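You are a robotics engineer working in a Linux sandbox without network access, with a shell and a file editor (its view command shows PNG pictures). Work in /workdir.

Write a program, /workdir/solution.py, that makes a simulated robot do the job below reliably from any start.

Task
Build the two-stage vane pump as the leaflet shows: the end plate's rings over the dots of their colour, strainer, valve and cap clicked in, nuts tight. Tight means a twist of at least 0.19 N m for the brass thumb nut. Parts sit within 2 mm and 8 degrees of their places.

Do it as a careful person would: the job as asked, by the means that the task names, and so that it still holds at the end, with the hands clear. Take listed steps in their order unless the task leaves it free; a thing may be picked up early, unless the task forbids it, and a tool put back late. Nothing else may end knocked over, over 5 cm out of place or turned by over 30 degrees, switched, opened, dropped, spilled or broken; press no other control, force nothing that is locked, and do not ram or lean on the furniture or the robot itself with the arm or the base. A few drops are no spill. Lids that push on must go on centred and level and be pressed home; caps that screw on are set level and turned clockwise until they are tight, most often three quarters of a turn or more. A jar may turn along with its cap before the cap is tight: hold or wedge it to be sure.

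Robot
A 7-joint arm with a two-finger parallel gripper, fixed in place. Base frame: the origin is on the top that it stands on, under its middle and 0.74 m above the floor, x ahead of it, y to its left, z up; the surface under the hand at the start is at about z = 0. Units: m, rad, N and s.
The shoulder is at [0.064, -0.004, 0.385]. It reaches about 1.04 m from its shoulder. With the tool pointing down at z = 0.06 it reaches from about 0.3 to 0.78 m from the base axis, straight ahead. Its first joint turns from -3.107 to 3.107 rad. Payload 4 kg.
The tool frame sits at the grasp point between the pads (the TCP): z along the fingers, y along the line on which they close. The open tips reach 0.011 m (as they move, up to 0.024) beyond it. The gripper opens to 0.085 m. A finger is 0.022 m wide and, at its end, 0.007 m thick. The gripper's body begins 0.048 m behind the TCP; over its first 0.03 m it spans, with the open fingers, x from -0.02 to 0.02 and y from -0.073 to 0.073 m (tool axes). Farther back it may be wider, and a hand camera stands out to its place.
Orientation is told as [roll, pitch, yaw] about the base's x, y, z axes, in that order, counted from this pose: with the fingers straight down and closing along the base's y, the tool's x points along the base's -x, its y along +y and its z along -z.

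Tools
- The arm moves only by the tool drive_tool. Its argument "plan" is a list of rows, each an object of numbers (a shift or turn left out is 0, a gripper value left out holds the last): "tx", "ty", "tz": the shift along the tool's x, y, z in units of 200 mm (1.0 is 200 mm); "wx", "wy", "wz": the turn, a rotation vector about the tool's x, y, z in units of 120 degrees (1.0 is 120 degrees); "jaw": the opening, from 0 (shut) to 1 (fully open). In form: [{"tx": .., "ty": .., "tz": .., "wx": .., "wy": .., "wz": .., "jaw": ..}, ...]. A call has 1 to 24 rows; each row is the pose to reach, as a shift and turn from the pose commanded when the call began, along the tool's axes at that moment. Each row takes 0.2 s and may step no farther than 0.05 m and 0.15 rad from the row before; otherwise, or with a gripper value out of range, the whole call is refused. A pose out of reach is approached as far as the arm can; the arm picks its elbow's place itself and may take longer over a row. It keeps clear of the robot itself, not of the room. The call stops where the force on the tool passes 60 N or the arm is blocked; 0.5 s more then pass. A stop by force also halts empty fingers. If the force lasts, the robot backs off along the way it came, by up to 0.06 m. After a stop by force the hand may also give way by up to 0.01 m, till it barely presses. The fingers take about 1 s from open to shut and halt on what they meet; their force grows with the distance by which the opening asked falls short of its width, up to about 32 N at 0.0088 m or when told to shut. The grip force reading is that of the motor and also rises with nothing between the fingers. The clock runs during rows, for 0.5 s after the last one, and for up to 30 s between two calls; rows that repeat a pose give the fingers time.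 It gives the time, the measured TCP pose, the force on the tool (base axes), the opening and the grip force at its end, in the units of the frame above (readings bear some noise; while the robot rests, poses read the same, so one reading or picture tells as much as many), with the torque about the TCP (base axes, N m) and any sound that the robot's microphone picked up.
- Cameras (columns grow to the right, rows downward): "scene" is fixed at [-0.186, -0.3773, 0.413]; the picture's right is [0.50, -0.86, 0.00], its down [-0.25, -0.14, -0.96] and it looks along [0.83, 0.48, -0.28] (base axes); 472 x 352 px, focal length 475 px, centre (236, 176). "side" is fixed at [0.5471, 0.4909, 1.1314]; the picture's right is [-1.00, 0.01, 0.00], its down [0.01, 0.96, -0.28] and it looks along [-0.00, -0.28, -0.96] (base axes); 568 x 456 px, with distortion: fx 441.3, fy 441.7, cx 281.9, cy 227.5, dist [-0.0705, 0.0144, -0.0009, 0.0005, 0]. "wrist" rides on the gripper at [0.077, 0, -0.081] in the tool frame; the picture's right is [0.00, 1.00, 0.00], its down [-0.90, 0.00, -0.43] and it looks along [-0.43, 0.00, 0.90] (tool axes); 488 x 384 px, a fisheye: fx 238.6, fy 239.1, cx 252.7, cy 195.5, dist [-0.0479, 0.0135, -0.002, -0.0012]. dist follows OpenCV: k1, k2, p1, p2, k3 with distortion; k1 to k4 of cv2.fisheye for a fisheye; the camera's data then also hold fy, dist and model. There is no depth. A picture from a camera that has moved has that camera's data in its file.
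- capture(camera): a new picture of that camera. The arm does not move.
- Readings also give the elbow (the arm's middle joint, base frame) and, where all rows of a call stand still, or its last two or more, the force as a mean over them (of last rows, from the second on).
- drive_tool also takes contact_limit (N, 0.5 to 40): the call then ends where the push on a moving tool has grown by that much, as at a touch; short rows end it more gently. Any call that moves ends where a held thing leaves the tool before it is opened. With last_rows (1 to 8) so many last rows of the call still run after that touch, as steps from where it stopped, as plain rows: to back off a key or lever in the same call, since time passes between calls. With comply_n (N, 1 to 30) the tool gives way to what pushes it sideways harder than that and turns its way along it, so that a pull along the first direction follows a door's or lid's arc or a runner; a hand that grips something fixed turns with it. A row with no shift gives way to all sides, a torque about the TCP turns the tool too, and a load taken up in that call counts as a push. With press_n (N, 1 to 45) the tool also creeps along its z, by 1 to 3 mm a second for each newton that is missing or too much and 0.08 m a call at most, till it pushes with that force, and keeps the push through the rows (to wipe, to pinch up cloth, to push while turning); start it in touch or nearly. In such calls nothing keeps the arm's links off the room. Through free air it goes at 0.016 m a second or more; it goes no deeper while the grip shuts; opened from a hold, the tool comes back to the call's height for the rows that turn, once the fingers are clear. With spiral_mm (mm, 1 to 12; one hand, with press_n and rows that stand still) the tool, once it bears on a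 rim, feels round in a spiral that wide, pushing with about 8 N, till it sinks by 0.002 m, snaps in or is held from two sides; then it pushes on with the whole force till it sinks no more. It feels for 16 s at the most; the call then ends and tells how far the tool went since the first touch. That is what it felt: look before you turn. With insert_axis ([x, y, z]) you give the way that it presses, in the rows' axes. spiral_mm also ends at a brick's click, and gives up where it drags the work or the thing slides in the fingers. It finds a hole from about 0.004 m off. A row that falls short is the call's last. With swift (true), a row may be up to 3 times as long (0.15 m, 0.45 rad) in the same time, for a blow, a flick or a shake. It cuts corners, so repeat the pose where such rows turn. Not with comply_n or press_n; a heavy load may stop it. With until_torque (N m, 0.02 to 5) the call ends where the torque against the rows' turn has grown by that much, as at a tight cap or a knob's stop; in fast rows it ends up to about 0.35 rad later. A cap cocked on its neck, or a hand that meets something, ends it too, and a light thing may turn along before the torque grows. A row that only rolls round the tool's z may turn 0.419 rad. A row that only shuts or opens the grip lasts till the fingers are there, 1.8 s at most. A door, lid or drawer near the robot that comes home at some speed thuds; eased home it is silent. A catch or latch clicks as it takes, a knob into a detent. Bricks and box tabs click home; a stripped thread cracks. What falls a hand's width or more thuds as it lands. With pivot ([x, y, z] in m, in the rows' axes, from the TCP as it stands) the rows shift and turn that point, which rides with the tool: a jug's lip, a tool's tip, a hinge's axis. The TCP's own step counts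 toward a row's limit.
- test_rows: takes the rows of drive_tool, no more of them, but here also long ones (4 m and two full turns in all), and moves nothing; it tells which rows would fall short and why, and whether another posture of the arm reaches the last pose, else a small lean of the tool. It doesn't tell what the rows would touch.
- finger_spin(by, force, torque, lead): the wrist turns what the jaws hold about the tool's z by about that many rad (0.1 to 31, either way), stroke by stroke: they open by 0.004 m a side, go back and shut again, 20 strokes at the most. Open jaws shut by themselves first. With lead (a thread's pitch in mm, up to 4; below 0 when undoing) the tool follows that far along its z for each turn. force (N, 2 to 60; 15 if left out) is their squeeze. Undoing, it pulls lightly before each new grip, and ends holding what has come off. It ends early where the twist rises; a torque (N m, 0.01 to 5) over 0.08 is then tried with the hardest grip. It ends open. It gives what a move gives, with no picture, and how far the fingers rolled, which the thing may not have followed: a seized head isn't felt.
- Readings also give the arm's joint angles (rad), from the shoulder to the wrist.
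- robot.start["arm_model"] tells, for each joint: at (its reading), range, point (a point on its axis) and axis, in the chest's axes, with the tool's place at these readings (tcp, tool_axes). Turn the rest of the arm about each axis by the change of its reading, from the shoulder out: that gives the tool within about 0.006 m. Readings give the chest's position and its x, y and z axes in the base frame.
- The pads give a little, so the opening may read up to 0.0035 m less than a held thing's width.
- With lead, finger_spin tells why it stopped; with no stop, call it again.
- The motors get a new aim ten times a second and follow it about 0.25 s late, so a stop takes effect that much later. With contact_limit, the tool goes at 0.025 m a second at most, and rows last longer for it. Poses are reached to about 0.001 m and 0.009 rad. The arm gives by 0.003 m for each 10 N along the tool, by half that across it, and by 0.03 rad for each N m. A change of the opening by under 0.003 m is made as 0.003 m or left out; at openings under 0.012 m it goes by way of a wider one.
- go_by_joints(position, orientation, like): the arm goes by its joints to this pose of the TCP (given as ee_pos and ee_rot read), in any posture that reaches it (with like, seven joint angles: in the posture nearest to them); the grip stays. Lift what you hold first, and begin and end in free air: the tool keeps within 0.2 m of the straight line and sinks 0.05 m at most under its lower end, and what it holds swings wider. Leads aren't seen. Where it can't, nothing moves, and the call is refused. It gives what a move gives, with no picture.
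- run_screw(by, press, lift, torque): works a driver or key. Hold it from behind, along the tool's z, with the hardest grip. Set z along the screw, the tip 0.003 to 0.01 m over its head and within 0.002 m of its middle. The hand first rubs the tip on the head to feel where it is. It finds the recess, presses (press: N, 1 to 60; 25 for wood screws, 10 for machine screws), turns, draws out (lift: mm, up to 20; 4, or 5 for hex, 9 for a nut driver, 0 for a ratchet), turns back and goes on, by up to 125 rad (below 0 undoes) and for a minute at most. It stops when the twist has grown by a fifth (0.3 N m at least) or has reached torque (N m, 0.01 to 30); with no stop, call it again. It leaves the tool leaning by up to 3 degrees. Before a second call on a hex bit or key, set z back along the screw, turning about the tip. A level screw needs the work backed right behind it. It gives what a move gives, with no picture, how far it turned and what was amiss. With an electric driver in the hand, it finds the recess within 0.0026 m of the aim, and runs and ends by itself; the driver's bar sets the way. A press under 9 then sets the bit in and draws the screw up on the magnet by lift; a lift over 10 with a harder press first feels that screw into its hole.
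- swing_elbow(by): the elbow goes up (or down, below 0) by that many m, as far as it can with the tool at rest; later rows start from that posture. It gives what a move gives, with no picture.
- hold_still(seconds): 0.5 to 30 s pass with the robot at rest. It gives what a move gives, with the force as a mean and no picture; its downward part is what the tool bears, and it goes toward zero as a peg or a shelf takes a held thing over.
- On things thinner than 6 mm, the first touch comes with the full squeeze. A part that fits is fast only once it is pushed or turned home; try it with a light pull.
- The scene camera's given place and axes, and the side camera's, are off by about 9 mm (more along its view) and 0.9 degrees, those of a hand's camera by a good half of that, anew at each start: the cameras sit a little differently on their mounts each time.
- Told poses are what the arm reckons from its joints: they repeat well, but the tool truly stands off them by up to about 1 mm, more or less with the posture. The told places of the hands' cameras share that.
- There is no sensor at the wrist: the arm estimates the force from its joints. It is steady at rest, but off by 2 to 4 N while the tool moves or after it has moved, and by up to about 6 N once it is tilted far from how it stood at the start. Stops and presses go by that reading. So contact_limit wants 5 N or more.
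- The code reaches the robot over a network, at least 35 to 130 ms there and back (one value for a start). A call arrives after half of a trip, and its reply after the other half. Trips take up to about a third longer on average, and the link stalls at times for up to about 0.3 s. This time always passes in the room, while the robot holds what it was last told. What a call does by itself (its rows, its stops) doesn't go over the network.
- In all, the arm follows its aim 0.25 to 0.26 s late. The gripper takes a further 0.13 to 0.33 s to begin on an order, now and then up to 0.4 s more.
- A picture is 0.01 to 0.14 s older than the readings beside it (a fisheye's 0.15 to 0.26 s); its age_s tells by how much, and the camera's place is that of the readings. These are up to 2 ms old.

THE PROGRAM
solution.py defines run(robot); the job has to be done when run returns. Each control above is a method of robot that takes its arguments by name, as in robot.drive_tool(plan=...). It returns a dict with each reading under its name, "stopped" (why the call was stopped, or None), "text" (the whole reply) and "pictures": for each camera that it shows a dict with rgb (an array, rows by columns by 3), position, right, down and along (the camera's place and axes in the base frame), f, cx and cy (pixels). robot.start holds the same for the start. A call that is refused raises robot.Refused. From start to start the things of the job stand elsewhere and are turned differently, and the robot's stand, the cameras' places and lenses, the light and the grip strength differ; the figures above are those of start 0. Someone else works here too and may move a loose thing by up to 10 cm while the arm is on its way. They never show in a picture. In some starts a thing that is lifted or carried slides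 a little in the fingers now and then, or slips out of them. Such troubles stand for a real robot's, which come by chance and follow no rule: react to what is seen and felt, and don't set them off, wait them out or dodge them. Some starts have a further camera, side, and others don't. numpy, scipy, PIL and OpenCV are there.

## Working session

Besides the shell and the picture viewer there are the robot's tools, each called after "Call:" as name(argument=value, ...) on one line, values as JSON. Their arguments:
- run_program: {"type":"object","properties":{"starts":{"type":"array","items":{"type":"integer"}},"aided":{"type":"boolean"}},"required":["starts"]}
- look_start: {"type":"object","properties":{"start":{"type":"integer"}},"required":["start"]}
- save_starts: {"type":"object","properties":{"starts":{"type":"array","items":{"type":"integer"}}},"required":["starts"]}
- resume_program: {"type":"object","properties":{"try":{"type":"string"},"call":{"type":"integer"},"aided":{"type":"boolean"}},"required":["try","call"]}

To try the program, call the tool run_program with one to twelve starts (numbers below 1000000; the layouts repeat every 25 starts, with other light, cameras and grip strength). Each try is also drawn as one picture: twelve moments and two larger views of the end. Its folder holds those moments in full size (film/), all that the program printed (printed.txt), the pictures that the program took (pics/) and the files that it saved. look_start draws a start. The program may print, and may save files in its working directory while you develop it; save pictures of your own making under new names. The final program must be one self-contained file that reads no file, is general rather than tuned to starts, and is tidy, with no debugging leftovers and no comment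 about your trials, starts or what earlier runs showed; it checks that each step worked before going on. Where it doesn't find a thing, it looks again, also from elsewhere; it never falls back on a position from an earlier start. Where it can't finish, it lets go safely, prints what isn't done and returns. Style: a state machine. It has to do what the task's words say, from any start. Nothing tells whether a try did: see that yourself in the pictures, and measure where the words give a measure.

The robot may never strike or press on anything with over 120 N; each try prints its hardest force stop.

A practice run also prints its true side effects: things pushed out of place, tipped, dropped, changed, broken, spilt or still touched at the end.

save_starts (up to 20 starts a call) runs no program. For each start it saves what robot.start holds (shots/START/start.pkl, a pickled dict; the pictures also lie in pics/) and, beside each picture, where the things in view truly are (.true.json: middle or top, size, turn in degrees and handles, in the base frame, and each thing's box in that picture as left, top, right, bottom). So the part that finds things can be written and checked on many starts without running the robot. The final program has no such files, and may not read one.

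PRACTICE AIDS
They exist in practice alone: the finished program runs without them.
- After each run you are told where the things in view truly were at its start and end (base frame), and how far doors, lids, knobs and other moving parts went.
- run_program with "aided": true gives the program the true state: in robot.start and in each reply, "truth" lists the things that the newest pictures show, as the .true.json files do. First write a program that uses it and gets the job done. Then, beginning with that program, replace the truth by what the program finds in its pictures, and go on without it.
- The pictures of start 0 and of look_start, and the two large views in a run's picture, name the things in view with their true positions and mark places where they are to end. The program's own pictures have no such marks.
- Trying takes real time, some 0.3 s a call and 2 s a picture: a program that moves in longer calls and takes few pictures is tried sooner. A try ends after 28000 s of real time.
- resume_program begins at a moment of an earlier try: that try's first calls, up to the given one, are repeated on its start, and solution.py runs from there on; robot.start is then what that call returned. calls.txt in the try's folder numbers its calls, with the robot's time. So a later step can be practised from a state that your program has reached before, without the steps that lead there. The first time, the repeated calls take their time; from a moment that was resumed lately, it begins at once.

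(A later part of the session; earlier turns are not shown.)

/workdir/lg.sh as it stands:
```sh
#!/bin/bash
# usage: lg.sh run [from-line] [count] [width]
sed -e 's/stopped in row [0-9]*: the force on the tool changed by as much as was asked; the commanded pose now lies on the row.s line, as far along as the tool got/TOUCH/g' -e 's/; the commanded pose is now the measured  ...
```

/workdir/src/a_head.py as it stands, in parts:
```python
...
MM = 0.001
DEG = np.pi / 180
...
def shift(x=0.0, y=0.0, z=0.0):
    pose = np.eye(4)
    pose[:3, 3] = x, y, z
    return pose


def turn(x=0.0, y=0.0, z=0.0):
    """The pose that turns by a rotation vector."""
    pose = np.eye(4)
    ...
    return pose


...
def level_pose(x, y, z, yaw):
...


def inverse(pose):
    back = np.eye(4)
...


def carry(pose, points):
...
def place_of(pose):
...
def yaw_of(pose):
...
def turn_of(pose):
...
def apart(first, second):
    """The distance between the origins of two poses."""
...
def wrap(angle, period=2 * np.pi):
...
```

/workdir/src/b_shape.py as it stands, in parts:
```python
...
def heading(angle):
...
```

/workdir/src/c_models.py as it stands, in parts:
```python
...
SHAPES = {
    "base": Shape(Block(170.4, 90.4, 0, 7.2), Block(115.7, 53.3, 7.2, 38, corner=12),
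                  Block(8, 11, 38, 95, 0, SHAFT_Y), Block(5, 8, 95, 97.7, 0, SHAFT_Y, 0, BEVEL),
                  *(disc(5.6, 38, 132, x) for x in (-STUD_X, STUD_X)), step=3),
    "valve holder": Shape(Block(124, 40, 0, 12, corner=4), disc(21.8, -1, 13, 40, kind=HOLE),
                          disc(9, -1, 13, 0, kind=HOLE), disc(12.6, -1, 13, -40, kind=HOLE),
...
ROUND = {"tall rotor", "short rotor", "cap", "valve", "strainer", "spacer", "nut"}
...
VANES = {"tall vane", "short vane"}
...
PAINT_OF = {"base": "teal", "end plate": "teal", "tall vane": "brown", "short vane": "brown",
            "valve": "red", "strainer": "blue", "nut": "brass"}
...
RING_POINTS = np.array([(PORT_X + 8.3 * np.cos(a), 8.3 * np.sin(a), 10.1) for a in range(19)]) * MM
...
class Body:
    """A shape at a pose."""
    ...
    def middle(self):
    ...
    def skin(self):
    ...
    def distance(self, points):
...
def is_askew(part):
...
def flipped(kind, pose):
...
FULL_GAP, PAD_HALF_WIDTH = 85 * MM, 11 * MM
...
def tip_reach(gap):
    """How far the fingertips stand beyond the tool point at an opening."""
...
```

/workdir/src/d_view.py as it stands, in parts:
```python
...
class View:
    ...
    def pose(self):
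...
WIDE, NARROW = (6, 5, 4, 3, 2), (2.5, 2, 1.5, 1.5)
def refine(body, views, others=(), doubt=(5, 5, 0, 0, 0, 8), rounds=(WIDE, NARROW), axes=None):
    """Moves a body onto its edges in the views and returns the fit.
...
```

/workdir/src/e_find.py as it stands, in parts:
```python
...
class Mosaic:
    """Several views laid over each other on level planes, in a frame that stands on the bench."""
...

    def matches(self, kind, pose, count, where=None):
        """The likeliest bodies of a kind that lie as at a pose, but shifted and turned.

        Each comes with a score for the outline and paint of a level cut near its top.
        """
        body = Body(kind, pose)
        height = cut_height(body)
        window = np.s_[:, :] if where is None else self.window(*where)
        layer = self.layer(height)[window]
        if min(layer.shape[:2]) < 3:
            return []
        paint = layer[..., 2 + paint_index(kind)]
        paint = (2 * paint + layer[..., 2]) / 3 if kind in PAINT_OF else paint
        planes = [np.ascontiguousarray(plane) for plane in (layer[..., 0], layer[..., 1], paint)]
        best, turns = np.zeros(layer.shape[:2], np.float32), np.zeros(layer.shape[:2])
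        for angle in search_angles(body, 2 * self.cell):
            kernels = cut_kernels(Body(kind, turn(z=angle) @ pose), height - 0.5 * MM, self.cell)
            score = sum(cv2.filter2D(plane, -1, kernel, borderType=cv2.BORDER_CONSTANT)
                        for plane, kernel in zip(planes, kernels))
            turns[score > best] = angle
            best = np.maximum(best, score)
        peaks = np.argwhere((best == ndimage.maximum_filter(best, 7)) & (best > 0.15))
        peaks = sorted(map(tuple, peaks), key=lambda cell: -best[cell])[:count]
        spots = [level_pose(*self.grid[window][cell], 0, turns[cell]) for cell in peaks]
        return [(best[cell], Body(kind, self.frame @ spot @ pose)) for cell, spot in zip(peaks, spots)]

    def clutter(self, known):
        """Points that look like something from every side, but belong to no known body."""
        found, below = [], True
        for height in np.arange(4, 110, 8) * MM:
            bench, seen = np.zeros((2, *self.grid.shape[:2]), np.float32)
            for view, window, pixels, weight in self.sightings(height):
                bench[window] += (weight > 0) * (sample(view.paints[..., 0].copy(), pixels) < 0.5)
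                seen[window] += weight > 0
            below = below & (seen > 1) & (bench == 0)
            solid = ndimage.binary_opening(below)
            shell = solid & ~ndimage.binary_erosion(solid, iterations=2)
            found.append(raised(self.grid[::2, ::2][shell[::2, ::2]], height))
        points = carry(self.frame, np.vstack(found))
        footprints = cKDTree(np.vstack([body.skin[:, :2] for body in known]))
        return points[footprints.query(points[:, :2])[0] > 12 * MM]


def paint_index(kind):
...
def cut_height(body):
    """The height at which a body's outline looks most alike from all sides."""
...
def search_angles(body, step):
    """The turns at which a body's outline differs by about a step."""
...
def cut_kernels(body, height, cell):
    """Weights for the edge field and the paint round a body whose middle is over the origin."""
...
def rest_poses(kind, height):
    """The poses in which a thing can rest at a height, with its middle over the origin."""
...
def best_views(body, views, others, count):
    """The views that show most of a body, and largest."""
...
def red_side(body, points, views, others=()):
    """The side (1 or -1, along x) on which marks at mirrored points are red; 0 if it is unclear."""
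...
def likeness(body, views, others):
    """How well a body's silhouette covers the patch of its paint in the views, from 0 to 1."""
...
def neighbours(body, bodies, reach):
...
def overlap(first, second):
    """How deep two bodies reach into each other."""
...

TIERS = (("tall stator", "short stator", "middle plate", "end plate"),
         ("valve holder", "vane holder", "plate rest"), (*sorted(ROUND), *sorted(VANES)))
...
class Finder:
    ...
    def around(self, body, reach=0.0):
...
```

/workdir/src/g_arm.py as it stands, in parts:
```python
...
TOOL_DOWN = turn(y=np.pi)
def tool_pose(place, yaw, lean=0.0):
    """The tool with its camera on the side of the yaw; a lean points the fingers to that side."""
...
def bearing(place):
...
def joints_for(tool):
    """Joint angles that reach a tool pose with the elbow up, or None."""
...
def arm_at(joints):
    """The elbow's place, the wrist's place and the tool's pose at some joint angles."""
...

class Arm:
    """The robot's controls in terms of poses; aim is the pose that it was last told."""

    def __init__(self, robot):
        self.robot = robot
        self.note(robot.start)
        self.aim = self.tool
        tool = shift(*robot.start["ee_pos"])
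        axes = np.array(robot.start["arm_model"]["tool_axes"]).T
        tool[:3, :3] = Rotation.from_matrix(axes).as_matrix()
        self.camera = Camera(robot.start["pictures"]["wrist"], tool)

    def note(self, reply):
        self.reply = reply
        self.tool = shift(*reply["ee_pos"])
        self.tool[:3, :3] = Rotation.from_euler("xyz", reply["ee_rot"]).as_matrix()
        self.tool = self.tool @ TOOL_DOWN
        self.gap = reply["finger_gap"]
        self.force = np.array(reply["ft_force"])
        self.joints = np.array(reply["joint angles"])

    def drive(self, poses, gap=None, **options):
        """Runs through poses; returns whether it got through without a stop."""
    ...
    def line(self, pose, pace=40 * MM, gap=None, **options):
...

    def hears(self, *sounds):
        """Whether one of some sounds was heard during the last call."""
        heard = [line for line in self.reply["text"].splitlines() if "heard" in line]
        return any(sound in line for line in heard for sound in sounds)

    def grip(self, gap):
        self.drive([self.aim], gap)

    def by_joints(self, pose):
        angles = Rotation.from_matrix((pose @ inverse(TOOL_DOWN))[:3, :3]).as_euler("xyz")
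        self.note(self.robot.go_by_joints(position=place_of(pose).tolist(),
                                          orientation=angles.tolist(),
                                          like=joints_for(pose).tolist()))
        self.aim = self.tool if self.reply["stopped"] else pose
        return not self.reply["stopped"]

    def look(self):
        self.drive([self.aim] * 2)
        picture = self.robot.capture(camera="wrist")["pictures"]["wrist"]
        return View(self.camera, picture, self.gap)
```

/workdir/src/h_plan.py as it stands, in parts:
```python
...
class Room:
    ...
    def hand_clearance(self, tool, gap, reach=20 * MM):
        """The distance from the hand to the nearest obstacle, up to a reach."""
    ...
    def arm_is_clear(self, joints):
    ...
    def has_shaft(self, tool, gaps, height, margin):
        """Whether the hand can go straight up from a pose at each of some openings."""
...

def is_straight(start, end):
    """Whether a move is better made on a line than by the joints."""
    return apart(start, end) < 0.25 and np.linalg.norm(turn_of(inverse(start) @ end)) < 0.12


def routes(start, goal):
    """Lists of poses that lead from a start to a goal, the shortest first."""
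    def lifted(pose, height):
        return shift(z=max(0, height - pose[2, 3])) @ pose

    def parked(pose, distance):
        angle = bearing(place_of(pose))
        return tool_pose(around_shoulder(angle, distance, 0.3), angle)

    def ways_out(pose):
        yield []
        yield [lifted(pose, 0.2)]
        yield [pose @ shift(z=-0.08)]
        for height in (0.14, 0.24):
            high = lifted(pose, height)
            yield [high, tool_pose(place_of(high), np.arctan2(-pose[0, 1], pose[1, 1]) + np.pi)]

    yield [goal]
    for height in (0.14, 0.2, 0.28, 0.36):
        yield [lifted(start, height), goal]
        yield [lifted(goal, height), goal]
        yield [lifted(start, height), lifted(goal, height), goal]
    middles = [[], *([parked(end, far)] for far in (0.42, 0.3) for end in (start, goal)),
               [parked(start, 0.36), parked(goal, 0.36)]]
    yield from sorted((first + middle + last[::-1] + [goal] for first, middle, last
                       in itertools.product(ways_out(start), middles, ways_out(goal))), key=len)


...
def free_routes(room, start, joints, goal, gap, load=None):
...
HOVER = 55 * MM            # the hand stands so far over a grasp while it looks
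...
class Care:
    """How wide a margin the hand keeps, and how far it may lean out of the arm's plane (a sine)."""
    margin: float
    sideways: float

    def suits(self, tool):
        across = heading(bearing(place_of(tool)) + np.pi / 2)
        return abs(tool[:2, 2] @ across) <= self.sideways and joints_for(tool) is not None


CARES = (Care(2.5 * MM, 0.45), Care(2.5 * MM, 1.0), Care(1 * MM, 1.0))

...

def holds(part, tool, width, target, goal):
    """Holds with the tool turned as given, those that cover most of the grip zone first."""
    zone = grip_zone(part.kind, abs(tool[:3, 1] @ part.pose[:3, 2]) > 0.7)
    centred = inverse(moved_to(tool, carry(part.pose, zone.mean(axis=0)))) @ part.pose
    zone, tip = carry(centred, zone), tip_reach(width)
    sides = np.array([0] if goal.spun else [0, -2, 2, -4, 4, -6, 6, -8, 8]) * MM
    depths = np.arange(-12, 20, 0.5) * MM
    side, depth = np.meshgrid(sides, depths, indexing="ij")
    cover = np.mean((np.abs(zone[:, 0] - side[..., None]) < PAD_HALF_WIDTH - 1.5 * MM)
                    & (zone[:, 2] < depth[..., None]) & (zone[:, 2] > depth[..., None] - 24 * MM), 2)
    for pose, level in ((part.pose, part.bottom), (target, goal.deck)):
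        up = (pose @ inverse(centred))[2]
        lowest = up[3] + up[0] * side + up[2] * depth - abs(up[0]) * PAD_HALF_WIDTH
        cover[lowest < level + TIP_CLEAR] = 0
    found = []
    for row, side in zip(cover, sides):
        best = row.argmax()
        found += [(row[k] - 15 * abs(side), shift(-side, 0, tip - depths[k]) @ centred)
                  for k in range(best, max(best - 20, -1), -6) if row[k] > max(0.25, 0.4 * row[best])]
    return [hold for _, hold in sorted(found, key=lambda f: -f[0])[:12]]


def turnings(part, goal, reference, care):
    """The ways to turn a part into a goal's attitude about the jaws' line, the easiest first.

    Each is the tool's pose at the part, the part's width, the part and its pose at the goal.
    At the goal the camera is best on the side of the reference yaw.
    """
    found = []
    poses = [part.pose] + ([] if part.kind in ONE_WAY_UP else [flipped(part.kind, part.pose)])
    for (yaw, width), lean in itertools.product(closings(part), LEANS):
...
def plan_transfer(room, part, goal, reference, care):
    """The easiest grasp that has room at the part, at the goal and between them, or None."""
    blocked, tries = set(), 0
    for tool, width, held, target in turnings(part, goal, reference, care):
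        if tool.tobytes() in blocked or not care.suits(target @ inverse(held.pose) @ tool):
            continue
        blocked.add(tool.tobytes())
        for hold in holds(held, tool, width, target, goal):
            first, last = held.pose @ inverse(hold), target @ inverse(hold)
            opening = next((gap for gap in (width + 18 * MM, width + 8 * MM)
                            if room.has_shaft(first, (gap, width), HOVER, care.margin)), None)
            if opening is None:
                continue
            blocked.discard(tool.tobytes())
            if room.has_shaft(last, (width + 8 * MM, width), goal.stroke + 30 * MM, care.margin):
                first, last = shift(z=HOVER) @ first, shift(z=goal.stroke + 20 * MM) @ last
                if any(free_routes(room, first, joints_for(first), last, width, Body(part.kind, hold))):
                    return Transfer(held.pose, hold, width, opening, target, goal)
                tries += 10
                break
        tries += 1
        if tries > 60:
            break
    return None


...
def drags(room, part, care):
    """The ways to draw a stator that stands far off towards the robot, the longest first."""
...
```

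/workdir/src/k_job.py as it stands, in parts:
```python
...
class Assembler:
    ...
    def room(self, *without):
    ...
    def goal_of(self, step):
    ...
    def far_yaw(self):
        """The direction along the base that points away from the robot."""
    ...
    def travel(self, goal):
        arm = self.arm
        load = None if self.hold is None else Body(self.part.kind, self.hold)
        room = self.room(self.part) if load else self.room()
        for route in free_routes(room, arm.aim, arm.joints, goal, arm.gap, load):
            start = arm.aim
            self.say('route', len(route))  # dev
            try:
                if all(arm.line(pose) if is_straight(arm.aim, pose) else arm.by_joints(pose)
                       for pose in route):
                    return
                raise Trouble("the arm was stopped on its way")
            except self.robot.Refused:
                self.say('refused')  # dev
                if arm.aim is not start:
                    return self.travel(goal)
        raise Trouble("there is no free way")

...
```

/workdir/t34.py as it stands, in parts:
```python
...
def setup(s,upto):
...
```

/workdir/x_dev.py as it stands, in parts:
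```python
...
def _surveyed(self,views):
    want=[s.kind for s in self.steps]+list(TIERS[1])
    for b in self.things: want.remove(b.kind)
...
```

Call:
resume_program(try="020_start19", call=546, aided=true)

```text
start 19: the program ran to its end; ended at 1323 s after 25 calls; force stops 0; side effects: none; picture: runs/022_start19/film.png
truly, at the start (base frame, m): tall stator middle [0.56, 0.058, 0.015], turned 77.0 degrees; tall rotor middle [0.559, 0.372, 0.015], turned 84.0 degrees; tall vane middle [0.482, 0.303, 0.023], turned -141.0 degrees; tall vane middle [0.458, 0.284, 0.023], turned -141.0 degrees; middle plate middle [0.297, -0.085, 0.016], turned -135.0 degrees; short stator middle [0.715, 0.18, 0.009], turned 136.0 degrees; short rotor middle [0.385, 0.153, 0.009], turned -49.0 degrees; short vane middle [0.483, -0.052, 0.009], turned -51.0 degrees; short vane middle [0.435, 0.356, 0.009], turned -140.0 degrees; end plate middle [0.361, -0.149, 0.017], turned -135.0 degrees; steel spacer middle [0.4, -0.215, 0.008], turned -180.0 degrees; steel spacer middle [0.237, -0.295, 0.008], turned 17.0 degrees; inlet strainer middle [0.456, -0.017, 0.009], turned 174.0 degrees; exhaust valve middle [0.417, -0.063, 0.009], turned -121.0 degrees; shaft cap middle [0.502, -0.09, 0.009], turned 2.0 degrees; brass thumb nut middle [0.293, -0.22, 0.007], turned 144.0 degrees
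truly, at the end (base frame, m): tall stator middle [0.417, 0.064, 0.053], turned 45.0 degrees; middle plate middle [0.417, 0.063, 0.072], turned 45.0 degrees; short stator middle [0.417, 0.064, 0.085], turned -135.0 degrees; end plate middle [0.417, 0.064, 0.099], turned -135.0 degrees; steel spacer middle [0.45, 0.097, 0.112], turned -75.0 degrees; steel spacer middle [0.385, 0.031, 0.112], turned 123.0 degrees; inlet strainer middle [0.435, 0.082, 0.107], turned -105.0 degrees; exhaust valve middle [0.399, 0.046, 0.107], turned -97.0 degrees; shaft cap middle [0.417, 0.064, 0.108], turned 61.0 degrees; brass thumb nut middle [0.45, 0.096, 0.127], turned -160.0 degrees; brass thumb nut middle [0.385, 0.031, 0.127], turned -61.0 degrees; valve holder middle [0.24, -0.014, 0.006], turned -135.0 degrees; plate rest middle [0.329, -0.117, 0.006], turned -135.0 degrees; vane holder middle [0.446, 0.275, 0.007], turned -141.0 degrees; pump leaflet middle [0.647, -0.151, 0.133], turned -135.0 degrees; yellow vial middle [0.143, -0.31, 0.037], turned -135.0 degrees
Not done: nut
```

```bash
cd /workdir && ./lg.sh 022 1 60 260
```

```text
exp [543 1049s real 40 cpu 0] nut
 [543 1231s] start rise -1.0 off [-0.7 0.3 -1. ] yaw -2.748 gap 37.6 [-2.1 -0.5 0.4] [0.23, -0.31, -0.26] fingers rolled: 8.186 | strokes: 5 | stopped: the twist at the wrist rose to the torque asked for [([0.45, 0.096, 0.127], -160.0), ([0.385, 0.031, 0.127],
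 [544 1232s] rest rise -1.0 off [-0.7 0.3 -1. ] yaw -2.748 gap 37.6 [-2. -0.5 0.4] [0.22, -0.3, -0.26] [([0.45, 0.096, 0.127], -160.0), ([0.385, 0.031, 0.127], -53.0)]
 [545 1234s] grip rise -1.0 off [-0.7 0.3 -1. ] yaw -2.748 gap 24.7 [-2.1 -0.3 0.6] [0.12, -0.34, -0.2] [([0.45, 0.096, 0.127], -160.0), ([0.385, 0.031, 0.127], -53.0)]
 [546 1235s] rolled rise -1.0 off [-0.8 0.3 -1. ] yaw -2.770 gap 24.7 [-2.2 0.5 0.9] [-0.05, -0.15, -0.21] stopped in row 3: the torque grew by the amount asked [([0.45, 0.096, 0.127], -160.0), ([0.385, 0.031, 0.127], -54.0)]
 [547 1236s] rest rise -1.0 off [-0.8 0.3 -1. ] yaw -2.770 gap 24.7 [-1.7 0.3 0.7] [-0.13, -0.2, -0.08] [([0.45, 0.096, 0.127], -160.0), ([0.385, 0.031, 0.127], -54.0)]
 [548 1237s] open rise -1.1 off [-0.8 0.3 -1.1] yaw -2.770 gap 35.7 [-2. 0.1 0.7] [-0.02, -0.15, -0.14] [([0.45, 0.096, 0.127], -160.0), ([0.385, 0.031, 0.127], -54.0)]
 [549 1238s] grip rise -1.1 off [-0.8 0.3 -1.1] yaw -2.770 gap 24.7 [-1.8 0.1 0.8] [-0.01, -0.14, -0.16] [([0.45, 0.096, 0.127], -160.0), ([0.385, 0.031, 0.127], -54.0)]
 [550 1239s] rolled rise -1.1 off [-0.9 0.4 -1.1] yaw -2.782 gap 24.7 [-2.7 0. 0.8] [0.12, -0.22, -0.3] stopped in row 3: the torque grew by the amount asked [([0.45, 0.096, 0.127], -160.0), ([0.385, 0.031, 0.127], -54.0)]
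 [551 1240s] rest rise -1.1 off [-0.9 0.4 -1.1] yaw -2.779 gap 24.7 [-2.9 -0.5 0.7] [0.21, -0.2, -0.29] [([0.45, 0.096, 0.127], -160.0), ([0.385, 0.031, 0.127], -54.0)]
 [552 1242s] open rise -1.1 off [-0.9 0.4 -1.1] yaw -2.782 gap 35.7 [-2.7 -0.3 0.8] [0.24, -0.23, -0.19] [([0.45, 0.096, 0.127], -160.0), ([0.385, 0.031, 0.127], -54.0)]
 [553 1243s] grip rise -1.1 off [-0.9 0.4 -1.1] yaw -2.782 gap 24.7 [-2.9 -0.6 1. ] [0.39, -0.19, -0.21] [([0.45, 0.096, 0.127], -160.0), ([0.385, 0.031, 0.127], -54.0)]
 [554 1250s] rolled rise -1.1 off [-0.8 1. -1.1] yaw 2.908 gap 24.7 [-1.1 -0.4 0.3] [0.2, -0.02, 0.06] [([0.45, 0.096, 0.127], -160.0), ([0.385, 0.031, 0.127], -57.0)]
 [555 1251s] rest rise -1.1 off [-0.9 0.9 -1.1] yaw 2.905 gap 24.7 [-1. -0.9 0.2] [0.24, 0.01, -0.1] [([0.45, 0.096, 0.127], -160.0), ([0.385, 0.031, 0.127], -57.0)]
 [556 1252s] open rise -1.1 off [-0.8 1. -1.1] yaw 2.896 gap 36.9 [-1.2 -0.6 0.1] [0.13, -0.02, -0.07] [([0.45, 0.096, 0.127], -160.0), ([0.385, 0.031, 0.127], -57.0)]
 [557 1296s] spin rise 0.7 off [-0.5 0.2 0.7] yaw -2.135 gap 36.9 [-1.9 0. 0.2] [0.01, -0.23, -0.17] fingers rolled: 4.608 | strokes: 4 | stopped: the twist at the wrist rose to the torque asked for [([0.45, 0.096, 0.127], -160.0), ([0.385, 0.031, 0.127], -61.
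 [558 1312s] spin rise 0.6 off [-0.1 0.2 0.6] yaw -2.140 gap 38.0 [-1. -0.6 0.5] [0.16, -0.05, -0.15] fingers rolled: 0.96 | strokes: 2 | stopped: the twist at the wrist rose to the torque asked for [([0.45, 0.096, 0.127], -160.0), ([0.385, 0.031, 0.127], -62.
 [559 1313s] grip rise 0.6 off [-0.1 0.2 0.6] yaw -2.140 gap 24.7 [-1.6 -0.2 1.7] [0.08, -0.06, -0.07] [([0.45, 0.096, 0.127], -160.0), ([0.385, 0.031, 0.127], -62.0)]
 [560 1314s] undo rise 0.6 off [-0.1 0.3 0.6] yaw -2.133 gap 24.7 [-1.2 -0.4 1.1] [0.2, -0.05, -0.21] [([0.45, 0.096, 0.127], -160.0), ([0.385, 0.031, 0.127], -62.0)]
 [561 1315s] undo rise 0.2 off [0.2 0.3 0.2] yaw -2.124 gap 24.7 [-0.7 -0.6 0.4] [0.15, -0.05, -0.25] [([0.45, 0.096, 0.127], -160.0), ([0.385, 0.031, 0.127], -62.0)]
 [562 1316s] undo rise 0.2 off [0.2 0.3 0.2] yaw -2.118 gap 24.7 [-1.2 -0.5 1.1] [0.2, -0.03, -0.2] [([0.45, 0.096, 0.127], -160.0), ([0.385, 0.031, 0.127], -62.0)]
 [563 1318s] undo rise 0.2 off [0.2 0.3 0.2] yaw -2.109 gap 24.7 [-1. -0.5 0.4] [0.05, -0.1, -0.21] [([0.45, 0.096, 0.127], -160.0), ([0.385, 0.031, 0.127], -62.0)]
 [564 1319s] undo rise 0.2 off [0.3 0.3 0.2] yaw -2.096 gap 24.7 [-1.1 -0.5 1.5] [0.21, -0.02, -0.22] [([0.45, 0.096, 0.127], -160.0), ([0.385, 0.031, 0.127], -62.0)]
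 [565 1320s] undo rise 0.2 off [0.3 0.4 0.2] yaw -2.089 gap 24.7 [-0.4 -0.8 0.6] [0.19, -0.05, -0.24] [([0.45, 0.096, 0.127], -160.0), ([0.385, 0.031, 0.127], -61.0)]
 [566 1321s] undo rise 0.1 off [0.2 0.3 0.1] yaw -2.074 gap 24.3 [-1.8 -0.4 1. ] [0.09, -0.17, -0.17] [([0.45, 0.096, 0.127], -160.0), ([0.385, 0.031, 0.127], -61.0)]
 [567 1322s] undo rise 0.1 off [0.3 0.3 0.1] yaw -2.065 gap 24.3 [-1.2 -0.4 0.3] [0.05, -0.15, -0.15] [([0.45, 0.096, 0.127], -160.0), ([0.385, 0.031, 0.127], -61.0)]
```

```bash
cd /workdir && cat > exp.py <<'E'
def rep(tag):
    arm=a.arm; a.say(tag,'off',a.offset(),'yaw %.2f'%yaw_of(arm.tool),np.array(arm.reply['ft_torque']).round(3).tolist()[2],[t['yaw'] for t in (arm.reply.get('truth') or []) if 'nut' in t['name']],a.extra())
def exp():
    arm=a.arm; arm.note(robot.start); arm.aim=arm.tool; rep('start')
    for tq in (0.05,0.1,0.15,0.2,0.25,0.3):
        arm.note(a.robot.finger_spin(by=12,force=15,torque=tq,lead=1.0)); arm.aim=arm.tool; rep('spin %.2f'%tq)
    for k in range(3):
        arm.note(a.robot.finger_spin(by=3,force=60,torque=0.6)); arm.aim=arm.tool; rep('hard')
    for tq in (0.1,0.15,0.2,0.25,0.3):
        arm.note(a.robot.finger_spin(by=-1,force=60,torque=tq)); arm.aim=arm.tool; rep('undo %.2f'%tq)
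a.exp=exp
E
```

```text
(no output)
```

Call:
resume_program(try="020_start19", call=545, aided=true)

```text
start 19: the program ran to its end; ended at 1455 s after 14 calls; force stops 0; side effects: none; picture: runs/023_start19/film.png
truly, at the start (base frame, m): tall stator middle [0.56, 0.058, 0.015], turned 77.0 degrees; tall rotor middle [0.559, 0.372, 0.015], turned 84.0 degrees; tall vane middle [0.482, 0.303, 0.023], turned -141.0 degrees; tall vane middle [0.458, 0.284, 0.023], turned -141.0 degrees; middle plate middle [0.297, -0.085, 0.016], turned -135.0 degrees; short stator middle [0.715, 0.18, 0.009], turned 136.0 degrees; short rotor middle [0.385, 0.153, 0.009], turned -49.0 degrees; short vane middle [0.483, -0.052, 0.009], turned -51.0 degrees; short vane middle [0.435, 0.356, 0.009], turned -140.0 degrees; end plate middle [0.361, -0.149, 0.017], turned -135.0 degrees; steel spacer middle [0.4, -0.215, 0.008], turned -180.0 degrees; steel spacer middle [0.237, -0.295, 0.008], turned 17.0 degrees; inlet strainer middle [0.456, -0.017, 0.009], turned 174.0 degrees; exhaust valve middle [0.417, -0.063, 0.009], turned -121.0 degrees; shaft cap middle [0.502, -0.09, 0.009], turned 2.0 degrees; brass thumb nut middle [0.293, -0.22, 0.007], turned 144.0 degrees
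truly, at the end (base frame, m): tall stator middle [0.417, 0.064, 0.053], turned 45.0 degrees; tall rotor middle [0.415, 0.066, 0.053], turned 45.0 degrees; tall vane middle [0.404, 0.054, 0.053], turned -136.0 degrees; tall vane middle [0.425, 0.076, 0.053], turned -134.0 degrees; middle plate middle [0.417, 0.063, 0.072], turned 45.0 degrees; short stator middle [0.417, 0.064, 0.085], turned -135.0 degrees; short rotor middle [0.415, 0.065, 0.085], turned -135.0 degrees; short vane middle [0.426, 0.076, 0.085], turned 45.0 degrees; short vane middle [0.405, 0.055, 0.085], turned -139.0 degrees; end plate middle [0.417, 0.064, 0.099], turned -135.0 degrees; steel spacer middle [0.45, 0.097, 0.112], turned -75.0 degrees; steel spacer middle [0.385, 0.032, 0.112], turned 123.0 degrees; inlet strainer middle [0.435, 0.082, 0.107], turned -105.0 degrees; exhaust valve middle [0.399, 0.046, 0.107], turned -97.0 degrees; shaft cap middle [0.417, 0.064, 0.108], turned 61.0 degrees; brass thumb nut middle [0.45, 0.096, 0.127], turned -160.0 degrees
Not done: nut
```

```bash
cd /workdir && ./lg.sh 023 1 60 220
```

```text
exp [543 1049s real 514 cpu 1] nut
 [543 1176s] start off [-0.5 0.4 0.3] yaw 2.51 -0.08 [-160.0] fingers rolled: 12.566 | strokes: 5
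 [544 1233s] spin 0.05 off [ 0.1 -0.2 -1. ] yaw -1.21 -0.22 [-160.0] fingers rolled: 7.557 | strokes: 5 | stopped: the twist at the wrist rose to the torque asked for
 [545 1246s] spin 0.10 off [-0.1 -0.3 -1. ] yaw -1.56 -0.01 [-160.0] fingers rolled: 0.035 | strokes: 2 | stopped: the twist at the wrist rose to the torque asked for
 [546 1258s] spin 0.15 off [-0. -0.2 -1.1] yaw -1.67 -0.26 [-160.0] fingers rolled: 0.017 | strokes: 2 | stopped: the twist at the wrist rose to the torque asked for
 [547 1270s] spin 0.20 off [-0. 0.2 -1.3] yaw -1.84 -0.15 [-160.0] fingers rolled: 0.035 | strokes: 2 | stopped: the twist at the wrist rose to the torque asked for
 [548 1282s] spin 0.25 off [-0.2 0.2 -1.3] yaw -1.99 -0.15 [-160.0] fingers rolled: 0.035 | strokes: 2 | stopped: the twist at the wrist rose to the torque asked for
 [549 1325s] spin 0.30 off [-0. 0.1 -0.9] yaw -1.23 -0.13 [-160.0] fingers rolled: 2.356 | strokes: 6 | stopped: the twist at the wrist rose to the torque asked for
 [550 1345s] hard off [-0.8 0. 0.1] yaw -2.13 -0.17 [-160.0] fingers rolled: 3.002 | strokes: 3
 [551 1365s] hard off [-0.8 0.6 1. ] yaw -3.04 -0.23 [-160.0] fingers rolled: 3.002 | strokes: 3
 [552 1394s] hard off [-0.9 0.6 1.8] yaw -2.89 -0.33 [-160.0] fingers rolled: 3.002 | strokes: 3
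 [553 1407s] undo 0.10 off [-1. 0.5 1.6] yaw -2.87 -0.29 [-160.0] fingers rolled: 0.0 | strokes: 2 | stopped: the twist at the wrist rose to the torque asked for
 [554 1420s] undo 0.15 off [-1. 0.6 1.6] yaw -2.84 -0.2 [-160.0] fingers rolled: 0.0 | strokes: 2 | stopped: the twist at the wrist rose to the torque asked for
 [555 1433s] undo 0.20 off [-1.7 1. 1.6] yaw -2.83 -0.16 [-160.0] fingers rolled: 0.0 | strokes: 2 | stopped: the twist at the wrist rose to the torque asked for
 [556 1447s] undo 0.25 off [-1.9 0.3 1.3] yaw -2.41 -0.08 [-160.0] fingers rolled: -0.367 | strokes: 2 | stopped: the twist at the wrist rose to the torque asked for
 [557 1454s] undo 0.30 off [-1. -0.4 1.3] yaw -1.41 -0.12 [-160.0] fingers rolled: -0.995 | strokes: 1
```

```bash
cd /workdir && rm resume.json && cat > t1.py <<'E'
from t34 import *
a=setup(1,6); p=[b for b in a.things if b.kind=='short stator'][0]; room=a.room(p)
away,bore=bearing(p.middle),np.append(p.middle[:2],p.bottom)
print('leaflet',place_of(a.leaflet.pose),'stator',p.middle,'away',away/DEG,'stator yaw',yaw_of(p.pose)/DEG,'base yaw',yaw_of(a.base.pose)/DEG)
for dy in (0,-20,20,-40,40,-60,60,90,-90,180):
  o=[]
  for lean in (20,30,38,45,52,60):
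    L=lean*DEG*(1 if dy!=180 else -1); yaw=away+dy*DEG
    hook=tool_pose((0,0,p.shape.height-13*MM),yaw,L)@shift(PAD_HALF_WIDTH,0,-tip_reach(0))
    hook=shift(*heading(yaw)*(13*MM*np.tan(L)-12*MM))@hook; T=shift(*bore)@hook
    q=joints_for(T); T2=shift(z=HOVER)@T
    o.append('%s/%s'%tuple('--' if joints_for(t) is None else '%d%s'%(room.hand_clearance(t,0.0)/MM,'' if room.arm_is_clear(joints_for(t)) else 'A') for t in (T,T2)))
  print(dy,o)
a=setup(16,13); 
for st in a.steps[:2]: print(st)
a=setup(16,14); p=[b for b in a.things if b.kind=='spacer'][0]; room=a.room(p); goal=a.goal_of(a.steps[0]); print(a.steps[0],p.middle,'far yaw',a.far_yaw()/DEG,bearing(p.middle)/DEG)
care=CARES[0]
for n,(tool,width,held,target) in enumerate(turnings(p,goal,a.far_yaw(),care)):
    if n>25: break
    hs=holds(held,tool,width,target,goal); 
    print(n,'lean %.0f'%(np.arcsin(tool[2,0])/DEG),'yaw at goal %.0f'%(wrap(yaw_of(target@inverse(held.pose)@tool)-a.far_yaw())/DEG),len(hs),[(int(room.has_shaft(held.pose@inverse(h),(width+8*MM,width),HOVER,care.margin)),round(room.hand_clearance(target@inverse(h),width+8*MM)/MM,1)) for h in hs[:5]])
E
python3 t1.py
```

```text
leaflet [ 0.66  0.07 -0.  ] stator [0.85 0.35 0.01] away 24.05224521812668 stator yaw -72.2403827008761 base yaw -135.07101529705236
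0 ['--/--', '5/20', '5/20', '5/20', '5/20', '5/20']
-20 ['--/--', '5/20', '5/20', '5/20', '5/20', '5/20']
20 ['--/--', '5/20', '5/20', '5/20', '5/20', '5/20']
-40 ['--/--', '--/--', '--/20', '5/20', '5/20', '5/20']
40 ['--/--', '--/--', '--/20', '5/20', '5/20', '5A/20']
-60 ['--/--', '--/--', '--/--', '--/--', '--/--', '--/--']
60 ['--/--', '--/--', '--/--', '--/--', '--/--', '--/--']
90 ['--/--', '--/--', '--/--', '--/--', '--/--', '--/--']
-90 ['--/--', '--/--', '--/--', '--/--', '--/--', '--/--']
180 ['--/--', '--/--', '--/--', '--/--', '--/--', '--/--']
Step(kind='spacer', x=-46, y=0, seat=104, entry=133, deck=104, fall=0.0, yaw=0.0)
Step(kind='spacer', x=46, y=0, seat=104, entry=133, deck=104, fall=0.0, yaw=0.0)
Step(kind='spacer', x=46, y=0, seat=104, entry=133, deck=104, fall=0.0, yaw=0.0) [ 0.31 -0.06  0.01] far yaw 45.07030722733749 -14.400798350447467
0 lean -10 yaw at goal 0 12 [(1, np.float64(1.6)), (1, np.float64(2.1)), (1, np.float64(2.0)), (1, np.float64(2.0)), (1, np.float64(2.5))]
1 lean -10 yaw at goal -0 12 [(1, np.float64(1.6)), (1, np.float64(2.1)), (1, np.float64(2.0)), (1, np.float64(2.0)), (1, np.float64(2.5))]
2 lean -10 yaw at goal -0 12 [(1, np.float64(1.6)), (1, np.float64(2.1)), (1, np.float64(2.0)), (1, np.float64(2.0)), (1, np.float64(2.5))]
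3 lean -10 yaw at goal 0 12 [(1, np.float64(1.6)), (1, np.float64(2.1)), (1, np.float64(2.0)), (1, np.float64(2.0)), (1, np.float64(2.5))]
4 lean -10 yaw at goal -0 12 [(1, np.float64(1.6)), (1, np.float64(2.1)), (1, np.float64(2.0)), (1, np.float64(2.0)), (1, np.float64(2.5))]
5 lean 10 yaw at goal 0 12 [(0, np.float64(1.8)), (0, np.float64(2.3)), (0, np.float64(2.0)), (0, np.float64(2.2)), (0, np.float64(2.0))]
6 lean 10 yaw at goal 0 12 [(0, np.float64(1.8)), (1, np.float64(2.3)), (1, np.float64(2.0)), (0, np.float64(2.2)), (0, np.float64(2.0))]
7 lean 10 yaw at goal -0 12 [(1, np.float64(1.8)), (1, np.float64(2.3)), (1, np.float64(2.0)), (1, np.float64(2.2)), (1, np.float64(2.0))]
8 lean -10 yaw at goal 15 12 [(1, np.float64(1.6)), (1, np.float64(1.8)), (1, np.float64(1.5)), (1, np.float64(1.9)), (1, np.float64(2.0))]
9 lean -10 yaw at goal -15 12 [(1, np.float64(1.7)), (1, np.float64(1.7)), (1, np.float64(1.5)), (1, np.float64(1.8)), (1, np.float64(2.1))]
10 lean 10 yaw at goal -0 12 [(1, np.float64(1.8)), (1, np.float64(2.3)), (1, np.float64(2.0)), (1, np.float64(2.2)), (1, np.float64(2.0))]
11 lean -10 yaw at goal 180 12 [(1, np.float64(1.8)), (1, np.float64(2.3)), (1, np.float64(2.0)), (1, np.float64(2.2)), (1, np.float64(2.0))]
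12 lean -10 yaw at goal 0 12 [(0, np.float64(1.6)), (0, np.float64(2.1)), (0, np.float64(2.0)), (0, np.float64(2.0)), (0, np.float64(2.5))]
13 lean -10 yaw at goal 0 12 [(0, np.float64(1.6)), (1, np.float64(2.1)), (1, np.float64(2.0)), (0, np.float64(2.0)), (0, np.float64(2.5))]
14 lean 10 yaw at goal 0 12 [(1, np.float64(1.8)), (1, np.float64(2.3)), (1, np.float64(2.0)), (1, np.float64(2.2)), (1, np.float64(2.0))]
15 lean 10 yaw at goal -0 12 [(1, np.float64(1.8)), (1, np.float64(2.3)), (1, np.float64(2.0)), (1, np.float64(2.2)), (1, np.float64(2.0))]
16 lean -10 yaw at goal -0 12 [(1, np.float64(1.6)), (1, np.float64(2.1)), (1, np.float64(2.0)), (1, np.float64(2.0)), (1, np.float64(2.5))]
17 lean -10 yaw at goal 0 12 [(1, np.float64(1.6)), (1, np.float64(2.1)), (1, np.float64(2.0)), (1, np.float64(2.0)), (1, np.float64(2.5))]
18 lean -10 yaw at goal -0 12 [(1, np.float64(1.6)), (1, np.float64(2.1)), (1, np.float64(2.0)), (1, np.float64(2.0)), (1, np.float64(2.5))]
19 lean -10 yaw at goal 0 12 [(1, np.float64(1.6)), (1, np.float64(2.1)), (1, np.float64(2.0)), (1, np.float64(2.0)), (1, np.float64(2.5))]
20 lean -10 yaw at goal -15 12 [(1, np.float64(1.7)), (1, np.float64(1.7)), (1, np.float64(1.5)), (1, np.float64(1.8)), (1, np.float64(2.1))]
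21 lean -10 yaw at goal 15 12 [(1, np.float64(1.6)), (1, np.float64(1.8)), (1, np.float64(1.5)), (1, np.float64(1.9)), (1, np.float64(2.0))]
22 lean -10 yaw at goal -15 12 [(1, np.float64(1.7)), (1, np.float64(1.7)), (1, np.float64(1.5)), (1, np.float64(1.8)), (1, np.float64(2.1))]
23 lean -10 yaw at goal 15 12 [(1, np.float64(1.6)), (1, np.float64(1.8)), (1, np.float64(1.5)), (1, np.float64(1.9)), (1, np.float64(2.0))]
24 lean 10 yaw at goal -0 12 [(1, np.float64(1.8)), (1, np.float64(2.3)), (1, np.float64(2.0)), (1, np.float64(2.2)), (1, np.float64(2.0))]
25 lean -10 yaw at goal 180 12 [(1, np.float64(1.8)), (1, np.float64(2.3)), (1, np.float64(2.0)), (1, np.float64(2.2)), (1, np.float64(2.0))]
```

```bash
cd /workdir && cat > t1.py <<'E'
from t34 import *
a=setup(1,6); p=[b for b in a.things if b.kind=='short stator'][0]; room=a.room(p)
ds=list(drags(room,p,CARES[0])); print(len(ds),[(d.way/MM).round().tolist() for d in ds])
away=bearing(p.middle)
for ang in (0,15,-15,30,-30,45,-45,60,-60):
    o=[]
    for l in np.arange(0,0.25,0.02):
        b=Body(p.kind,shift(*-l*heading(away+ang*DEG))@p.pose); o.append(int(room.around(b)/MM))
    print(ang,o)
print([(b.kind,(carry(inverse(a.base.pose),b.middle)/MM).round().tolist()[:2]) for b in a.things if np.linalg.norm(b.middle-p.middle)<0.3])
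a=setup(16,14); p=[b for b in a.things if b.kind=='spacer'][0]; room=a.room(p); goal=a.goal_of(a.steps[0])
for care in CARES:
  for n,(tool,width,held,target) in enumerate(turnings(p,goal,a.far_yaw(),care)):
    if n>3: break
    o=[]
    for h in holds(held,tool,width,target,goal)[:6]:
        first,last=held.pose@inverse(h),target@inverse(h)
        s1=room.has_shaft(first,(width+8*MM,width),HOVER,care.margin); s2=room.has_shaft(last,(width+8*MM,width),goal.stroke+30*MM,care.margin)
        f,l=shift(z=HOVER)@first,shift(z=goal.stroke+20*MM)@last
        o.append((s1,s2,s1 and s2 and any(free_routes(room,f,joints_for(f),l,width,Body(p.kind,h)))))
    print(care,n,np.array(o)*1 .__abs__() if 0 else [''.join('01'[int(v)] for v in t) for t in o])
E
python3 t1.py
```

```text
13 [[-93.0, -76.0, 0.0], [-82.0, -37.0, 0.0], [-70.0, -57.0, 0.0], [-89.0, -14.0, 0.0], [-90.0, 9.0, 0.0], [-84.0, 32.0, 0.0], [-55.0, -24.0, 0.0], [-47.0, -38.0, 0.0], [-59.0, -9.0, 0.0], [-35.0, -49.0, 0.0], [-60.0, 6.0, 0.0], [-21.0, -56.0, 0.0], [-56.0, 21.0, 0.0]]
0 [20, 20, 20, 20, 20, 11, 0, -8, -8, -3, 4, 3, 3]
15 [20, 20, 20, 20, 20, 16, 9, 2, 7, 14, 20, 20, 20]
-15 [20, 20, 20, 20, 18, -1, -7, -7, -7, -7, -7, -7, -7]
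30 [20, 20, 20, 20, 6, -4, -5, -5, -5, -5, -5, -5, -5]
-30 [20, 20, 20, 20, 20, 5, -8, -8, -8, -8, -8, -8, -8]
45 [20, 20, 20, 20, 5, -5, -4, -1, 0, -4, -5, -5, -5]
-45 [20, 20, 20, 20, 20, 19, 3, -8, -8, -8, -8, -8, 3]
60 [20, 20, 20, 20, 19, 11, 3, -1, -5, -5, -1, 7, 16]
-60 [20, 20, 20, 20, 20, 20, 20, 16, 7, -1, 8, 20, 20]
[('short stator', [-362.0, 151.0]), ('vane holder', [-224.0, 7.0]), ('short vane', [-234.0, 71.0])]
Care(margin=0.0025, sideways=0.45) 0 ['111', '111', '111', '111', '111', '100']
Care(margin=0.0025, sideways=0.45) 1 ['111', '111', '111', '111', '111', '100']
Care(margin=0.0025, sideways=0.45) 2 ['111', '111', '111', '111', '111', '100']
Care(margin=0.0025, sideways=0.45) 3 ['111', '111', '111', '111', '111', '100']
Care(margin=0.0025, sideways=1.0) 0 ['111', '111', '111', '111', '111', '100']
Care(margin=0.0025, sideways=1.0) 1 ['111', '111', '111', '111', '111', '100']
Care(margin=0.0025, sideways=1.0) 2 ['111', '111', '111', '111', '111', '100']
Care(margin=0.0025, sideways=1.0) 3 ['111', '111', '111', '111', '111', '100']
Care(margin=0.001, sideways=1.0) 0 ['111', '111', '111', '111', '111', '111']
Care(margin=0.001, sideways=1.0) 1 ['111', '111', '111', '111', '111', '111']
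Care(margin=0.001, sideways=1.0) 2 ['111', '111', '111', '111', '111', '111']
Care(margin=0.001, sideways=1.0) 3 ['111', '111', '111', '111', '111', '111']
```

```bash
cd /workdir && python3 - <<'E'
def sub(p,*pairs):
    s=open(p).read()
    for a,b in zip(pairs[::2],pairs[1::2]):
        assert s.count(a)==1,(p,a,s.count(a)); s=s.replace(a,b)
    open(p,'w').write(s)
open('ed.py','w').write('''def sub(p,*pairs):
    p='/workdir/'+p; s=open(p).read()
    for a,b in zip(pairs[::2],pairs[1::2]):
        assert s.count(a)==1,(p,a,s.count(a)); s=s.replace(a,b)
    open(p,'w').write(s)
def between(p,a,b,new):
    """replace from the start of a up to (not including) b"""
    p='/workdir/'+p; s=open(p).read(); assert s.count(a)==1,(a,s.count(a)); i=s.index(a); j=s.index(b,i) if b else len(s)
    open(p,'w').write(s[:i]+new+s[j:])
''')
from ed import *
sub('src/g_arm.py',
'''        self.robot = robot
        self.note(robot.start)''','''        self.robot, self.heard = robot, ""
        self.note(robot.start)''',
'''        self.joints = np.array(reply["joint angles"])
''','''        self.joints = np.array(reply["joint angles"])
        self.heard += "".join(line for line in reply["text"].splitlines() if "heard" in line)
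''')
between('src/g_arm.py','    def hears(self','    def look(self','''    def grip(self, gap):
        self.drive([self.aim], gap)

    def spin(self, **options):
        """Turns what the jaws hold; returns whether that ended at the torque asked for."""
        self.note(self.robot.finger_spin(**options))
        self.aim = self.tool
        return "twist" in self.reply["text"]

    def by_joints(self, pose, joints, halvings=2):
        """Swings the joints evenly to a posture, in shorter legs if the whole one is refused."""
        angles = Rotation.from_matrix((pose @ inverse(TOOL_DOWN))[:3, :3]).as_euler("xyz")
        try:
            self.note(self.robot.go_by_joints(position=place_of(pose).tolist(),
                                              orientation=angles.tolist(), like=joints.tolist()))
        except self.robot.Refused as why:  # dev
            print('refused', halvings, str(why)[:200], self.joints, joints, file=LOG)  # dev
#        except self.robot.Refused:
            if not halvings:
                return self.line(pose)
            middle = (self.joints + joints) / 2
            return (self.by_joints(arm_at(middle)[2], middle, halvings - 1)
                    and self.by_joints(pose, joints, halvings - 1))
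        self.aim = self.tool if self.reply["stopped"] else pose
        return not self.reply["stopped"]

    def go(self, pose):
        return self.line(pose) if is_straight(self.aim, pose) else self.by_joints(pose, joints_for(pose))

''')
sub('src/g_arm.py','''        except self.robot.Refused as why:  # dev
            print('refused', halvings, str(why)[:200], self.joints, joints, file=LOG)  # dev
#        except self.robot.Refused:
''','''        except self.robot.Refused:
            print('   refused', halvings, str(sys.exc_info()[1])[:200], self.joints, joints, file=LOG)  # dev
''','''class Arm:
''','''def is_straight(start, end):
    """Whether a move is better made on a line than by the joints."""
    return apart(start, end) < 0.25 and np.linalg.norm(turn_of(inverse(start) @ end)) < 0.12


class Arm:
''')
between('src/h_plan.py','def is_straight','def routes','')

# finder
between('src/e_find.py','    def matches(self','    def clutter','''    def matches(self, kind, pose, count):
        """The likeliest bodies of a kind that lie as at a pose, but shifted and turned.

        Each comes with a score for the outline and paint of a level cut near its top.
        """
        body = Body(kind, pose)
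        height = cut_height(body)
        layer = self.layer(height)
        paint = layer[..., 2 + paint_index(kind)]
        paint = (2 * paint + layer[..., 2]) / 3 if kind in PAINT_OF else paint
        planes = [np.ascontiguousarray(plane) for plane in (layer[..., 0], layer[..., 1], paint)]
        best, turns = np.zeros(layer.shape[:2], np.float32), np.zeros(layer.shape[:2])
        for angle in search_angles(body, 2 * self.cell):
            kernels = cut_kernels(Body(kind, turn(z=angle) @ pose), height - 0.5 * MM, self.cell)
            score = sum(cv2.filter2D(plane, -1, kernel, borderType=cv2.BORDER_CONSTANT)
                        for plane, kernel in zip(planes, kernels))
            turns[score > best] = angle
            best = np.maximum(best, score)
        peaks = np.argwhere((best == ndimage.maximum_filter(best, 7)) & (best > 0.15))
        peaks = sorted(map(tuple, peaks), key=lambda cell: -best[cell])[:count]
        spots = [level_pose(*self.grid[cell], 0, turns[cell]) for cell in peaks]
        return [(best[cell], Body(kind, self.frame @ spot @ pose)) for cell, spot in zip(peaks, spots)]

''')
between('src/e_find.py','TIERS = (',None,'''SLABS = ("tall stator", "short stator", "middle plate", "end plate")
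FIXTURES = ("valve holder", "vane holder", "plate rest")
SMALL_PARTS = (*sorted(ROUND), *sorted(VANES))
SHELVES = {"base": 7.2 * MM, "vane holder": 8 * MM, "valve holder": 8 * MM, "plate rest": 12 * MM}


def is_double(first, second):
    """Whether two bodies are the same thing, found twice."""
    return first.kind.split()[-1] == second.kind.split()[-1] and any(
        np.mean(one.distance(other.skin) < 1 * MM) > 0.45
        for one, other in ((first, second), (second, first)))


class Finder:
    """Finds the loose things in a set of views, the large ones first.

    A part that has gone astray is also looked for on top of the other things.
    """

    def __init__(self, views, base, fixed, astray=None):
        self.views, self.fixed, self.astray = views, fixed, astray
        self.floor = base.pose[2, 3]
        self.coarse, self.fine = (Mosaic(views, base.pose, (0.62, 0.36), cell, fixed)
                                  for cell in (3 * MM, 1.5 * MM))
        self.found, self.close_ups = [], {}

    def find(self, kinds, hints=()):
        """The best bodies for a list of kinds that don't overlap; hints are tried as well."""
        kinds = list(kinds)
        for tier in (SLABS, FIXTURES, SMALL_PARTS):
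            guesses = [Body(hint.kind, hint.pose) for hint in hints if hint.kind in tier]
            for kind in tier:
                guesses += self.guesses(kind) if kind in kinds else []
            merits = [self.judge(body) for body in guesses]
            for merit, body in sorted(zip(merits, guesses), key=lambda pair: -pair[0]):
                least = 0.12 if body.kind == "plate rest" else 0.24
                if body.kind in kinds and merit > least and not self.collides(body):
                    body.merit = merit  # dev
                    kinds.remove(body.kind)
                    self.found.append(body)
        return self.found

    def places(self, kind):
        """Where a kind of thing may rest: a mosaic, a height and how many guesses that is worth."""
        if kind not in SMALL_PARTS:
            yield self.coarse, 0.0, 10
            if kind.endswith("plate") or kind == self.astray:
                yield self.coarse, SHELVES["plate rest"], 10
            return
        yield self.fine, 0.0, 10
        for body in self.fixed + self.found:
            heights = {SHELVES[body.kind]} if body.kind in SHELVES else set()
            if kind == self.astray and body.kind in ("base", *SLABS, *FIXTURES):
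                heights.add(38 * MM if body.kind == "base" else body.skin[:, 2].max() - self.floor)
            if heights and body not in self.close_ups:
                frame = shift(*body.middle[:2], self.floor)
                half = (body.shape.radius + 20 * MM,) * 2
                self.close_ups[body] = Mosaic(self.views, frame, half, 1.5 * MM, self.fixed)
            yield from ((self.close_ups[body], height, 4) for height in heights)

    def guesses(self, kind):
        """Rough poses for a kind of thing."""
        guesses = []
        for mosaic, height, count in self.places(kind):
            matches = [match for pose in rest_poses(kind, height)
                       for match in mosaic.matches(kind, pose, 25)]
            bodies = (body for _, body in sorted(matches, key=lambda match: -match[0])
                      if not self.collides(body, 4 * MM) and self.is_borne(body, 5 * MM))
            guesses += itertools.islice(bodies, count)
        if kind == "plate rest":
            guesses += [Body(kind, plate.pose @ shift(0, side * 45 * MM, self.floor - plate.bottom))
                        for plate in self.found if plate.bottom > 6 * MM for side in (-1, 1)]
        return guesses

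    def around(self, body, reach=0.0):
        return neighbours(body, self.fixed + self.found, reach)

    def collides(self, body, depth=3 * MM):
        return any(overlap(body, other) > depth or is_double(body, other)
                   for other in self.around(body))

    def touches(self, body, within):
        return any(overlap(body, other) > -within for other in self.around(body))

    def is_borne(self, body, within):
        return body.bottom < self.floor + 2 * MM or body.kind in SLABS or self.touches(body, within)

    def judge(self, body):
        """Fits a body to the views and tells how well its edges and its paint agree with them."""
        others = self.around(body, 80 * MM)
        views = best_views(body, self.views, others, 4)
        loose = body.bottom > self.floor + 2 * MM
        rounds = ((4, 3, 2.5), NARROW)
        fit = refine(body, views, others, (3, 3, 2 * loose, 0, 0, 8), rounds)
        if body.kind == "end plate":
            side = red_side(body, RING_POINTS, views, others)
            body.pose = body.pose @ turn(z=np.pi * (side < 0)) if side else flipped(body.kind, body.pose)
            fit = refine(body, views, others, (1, 1, loose, 0, 0, 2), (NARROW,))
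        if body.kind == self.astray or (body.kind in SMALL_PARTS and self.touches(body, 1 * MM)):
            tilted = Body(body.kind, body.pose)
            better = refine(tilted, views, others, (2, 2, 2, 8, 8, 8), (WIDE, *rounds))
            if is_askew(tilted) and better.support > fit.support + 0.06:
                body.pose, fit = tilted.pose, better
        return fit.support * likeness(body, views, others) * self.is_borne(body, 2.5 * MM)
''')
# planner
sub('src/h_plan.py',
'''    """How wide a margin the hand keeps, and how far it may lean out of the arm's plane (a sine)."""
    margin: float
    sideways: float
''','''    """What a grasp has to meet."""
    margin: float       # the room round the hand
    sideways: float     # the most that it leans out of the arm's plane (a sine)
    cover: float        # the least share of the part's grip zone that is between the pads
''',
'CARES = (Care(2.5 * MM, 0.45), Care(2.5 * MM, 1.0), Care(1 * MM, 1.0))',
'''CARES = (Care(2.5 * MM, 0.45, 0.25), Care(2.5 * MM, 1.0, 0.25), Care(1 * MM, 1.0, 0.25),
         Care(1 * MM, 0.45, 0.05), Care(1 * MM, 1.0, 0.05))''',
'def holds(part, tool, width, target, goal):','def holds(part, tool, width, target, goal, least):',
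'''        found += [(row[k] - 15 * abs(side), shift(-side, 0, tip - depths[k]) @ centred)
                  for k in range(best, max(best - 20, -1), -6) if row[k] > max(0.25, 0.4 * row[best])]''',
'''        found += [(row[k] * (1 - 20 * abs(side)), shift(-side, 0, tip - depths[k]) @ centred)
                  for k in range(best, max(best - 20, -1), -6) if row[k] > max(least, 0.4 * row[best])]''',
'holds(held, tool, width, target, goal):\n            first','holds(held, tool, width, target, goal, care.cover):\n            first',
'''def turnings(''','''def squared(kind, hold):
    """A hold after the closing jaws have turned the part flat against them."""
    across, middle = hold[1, :3], SHAPES[kind].middle
    flat = across * (1, 1, 0) if kind in ROUND and abs(across[2]) < 0.7 else np.round(across)
    return hold @ shift(*middle) @ turn(*np.cross(flat, across)) @ shift(*-middle)


def turnings(''')
E
sed -i 's/list(TIERS\[1\])/list(FIXTURES)/' src/k_job.py x_dev.py t33.py; grep -n TIERS src/*.py *.py | grep -v solution
```

```text
(no output)
```

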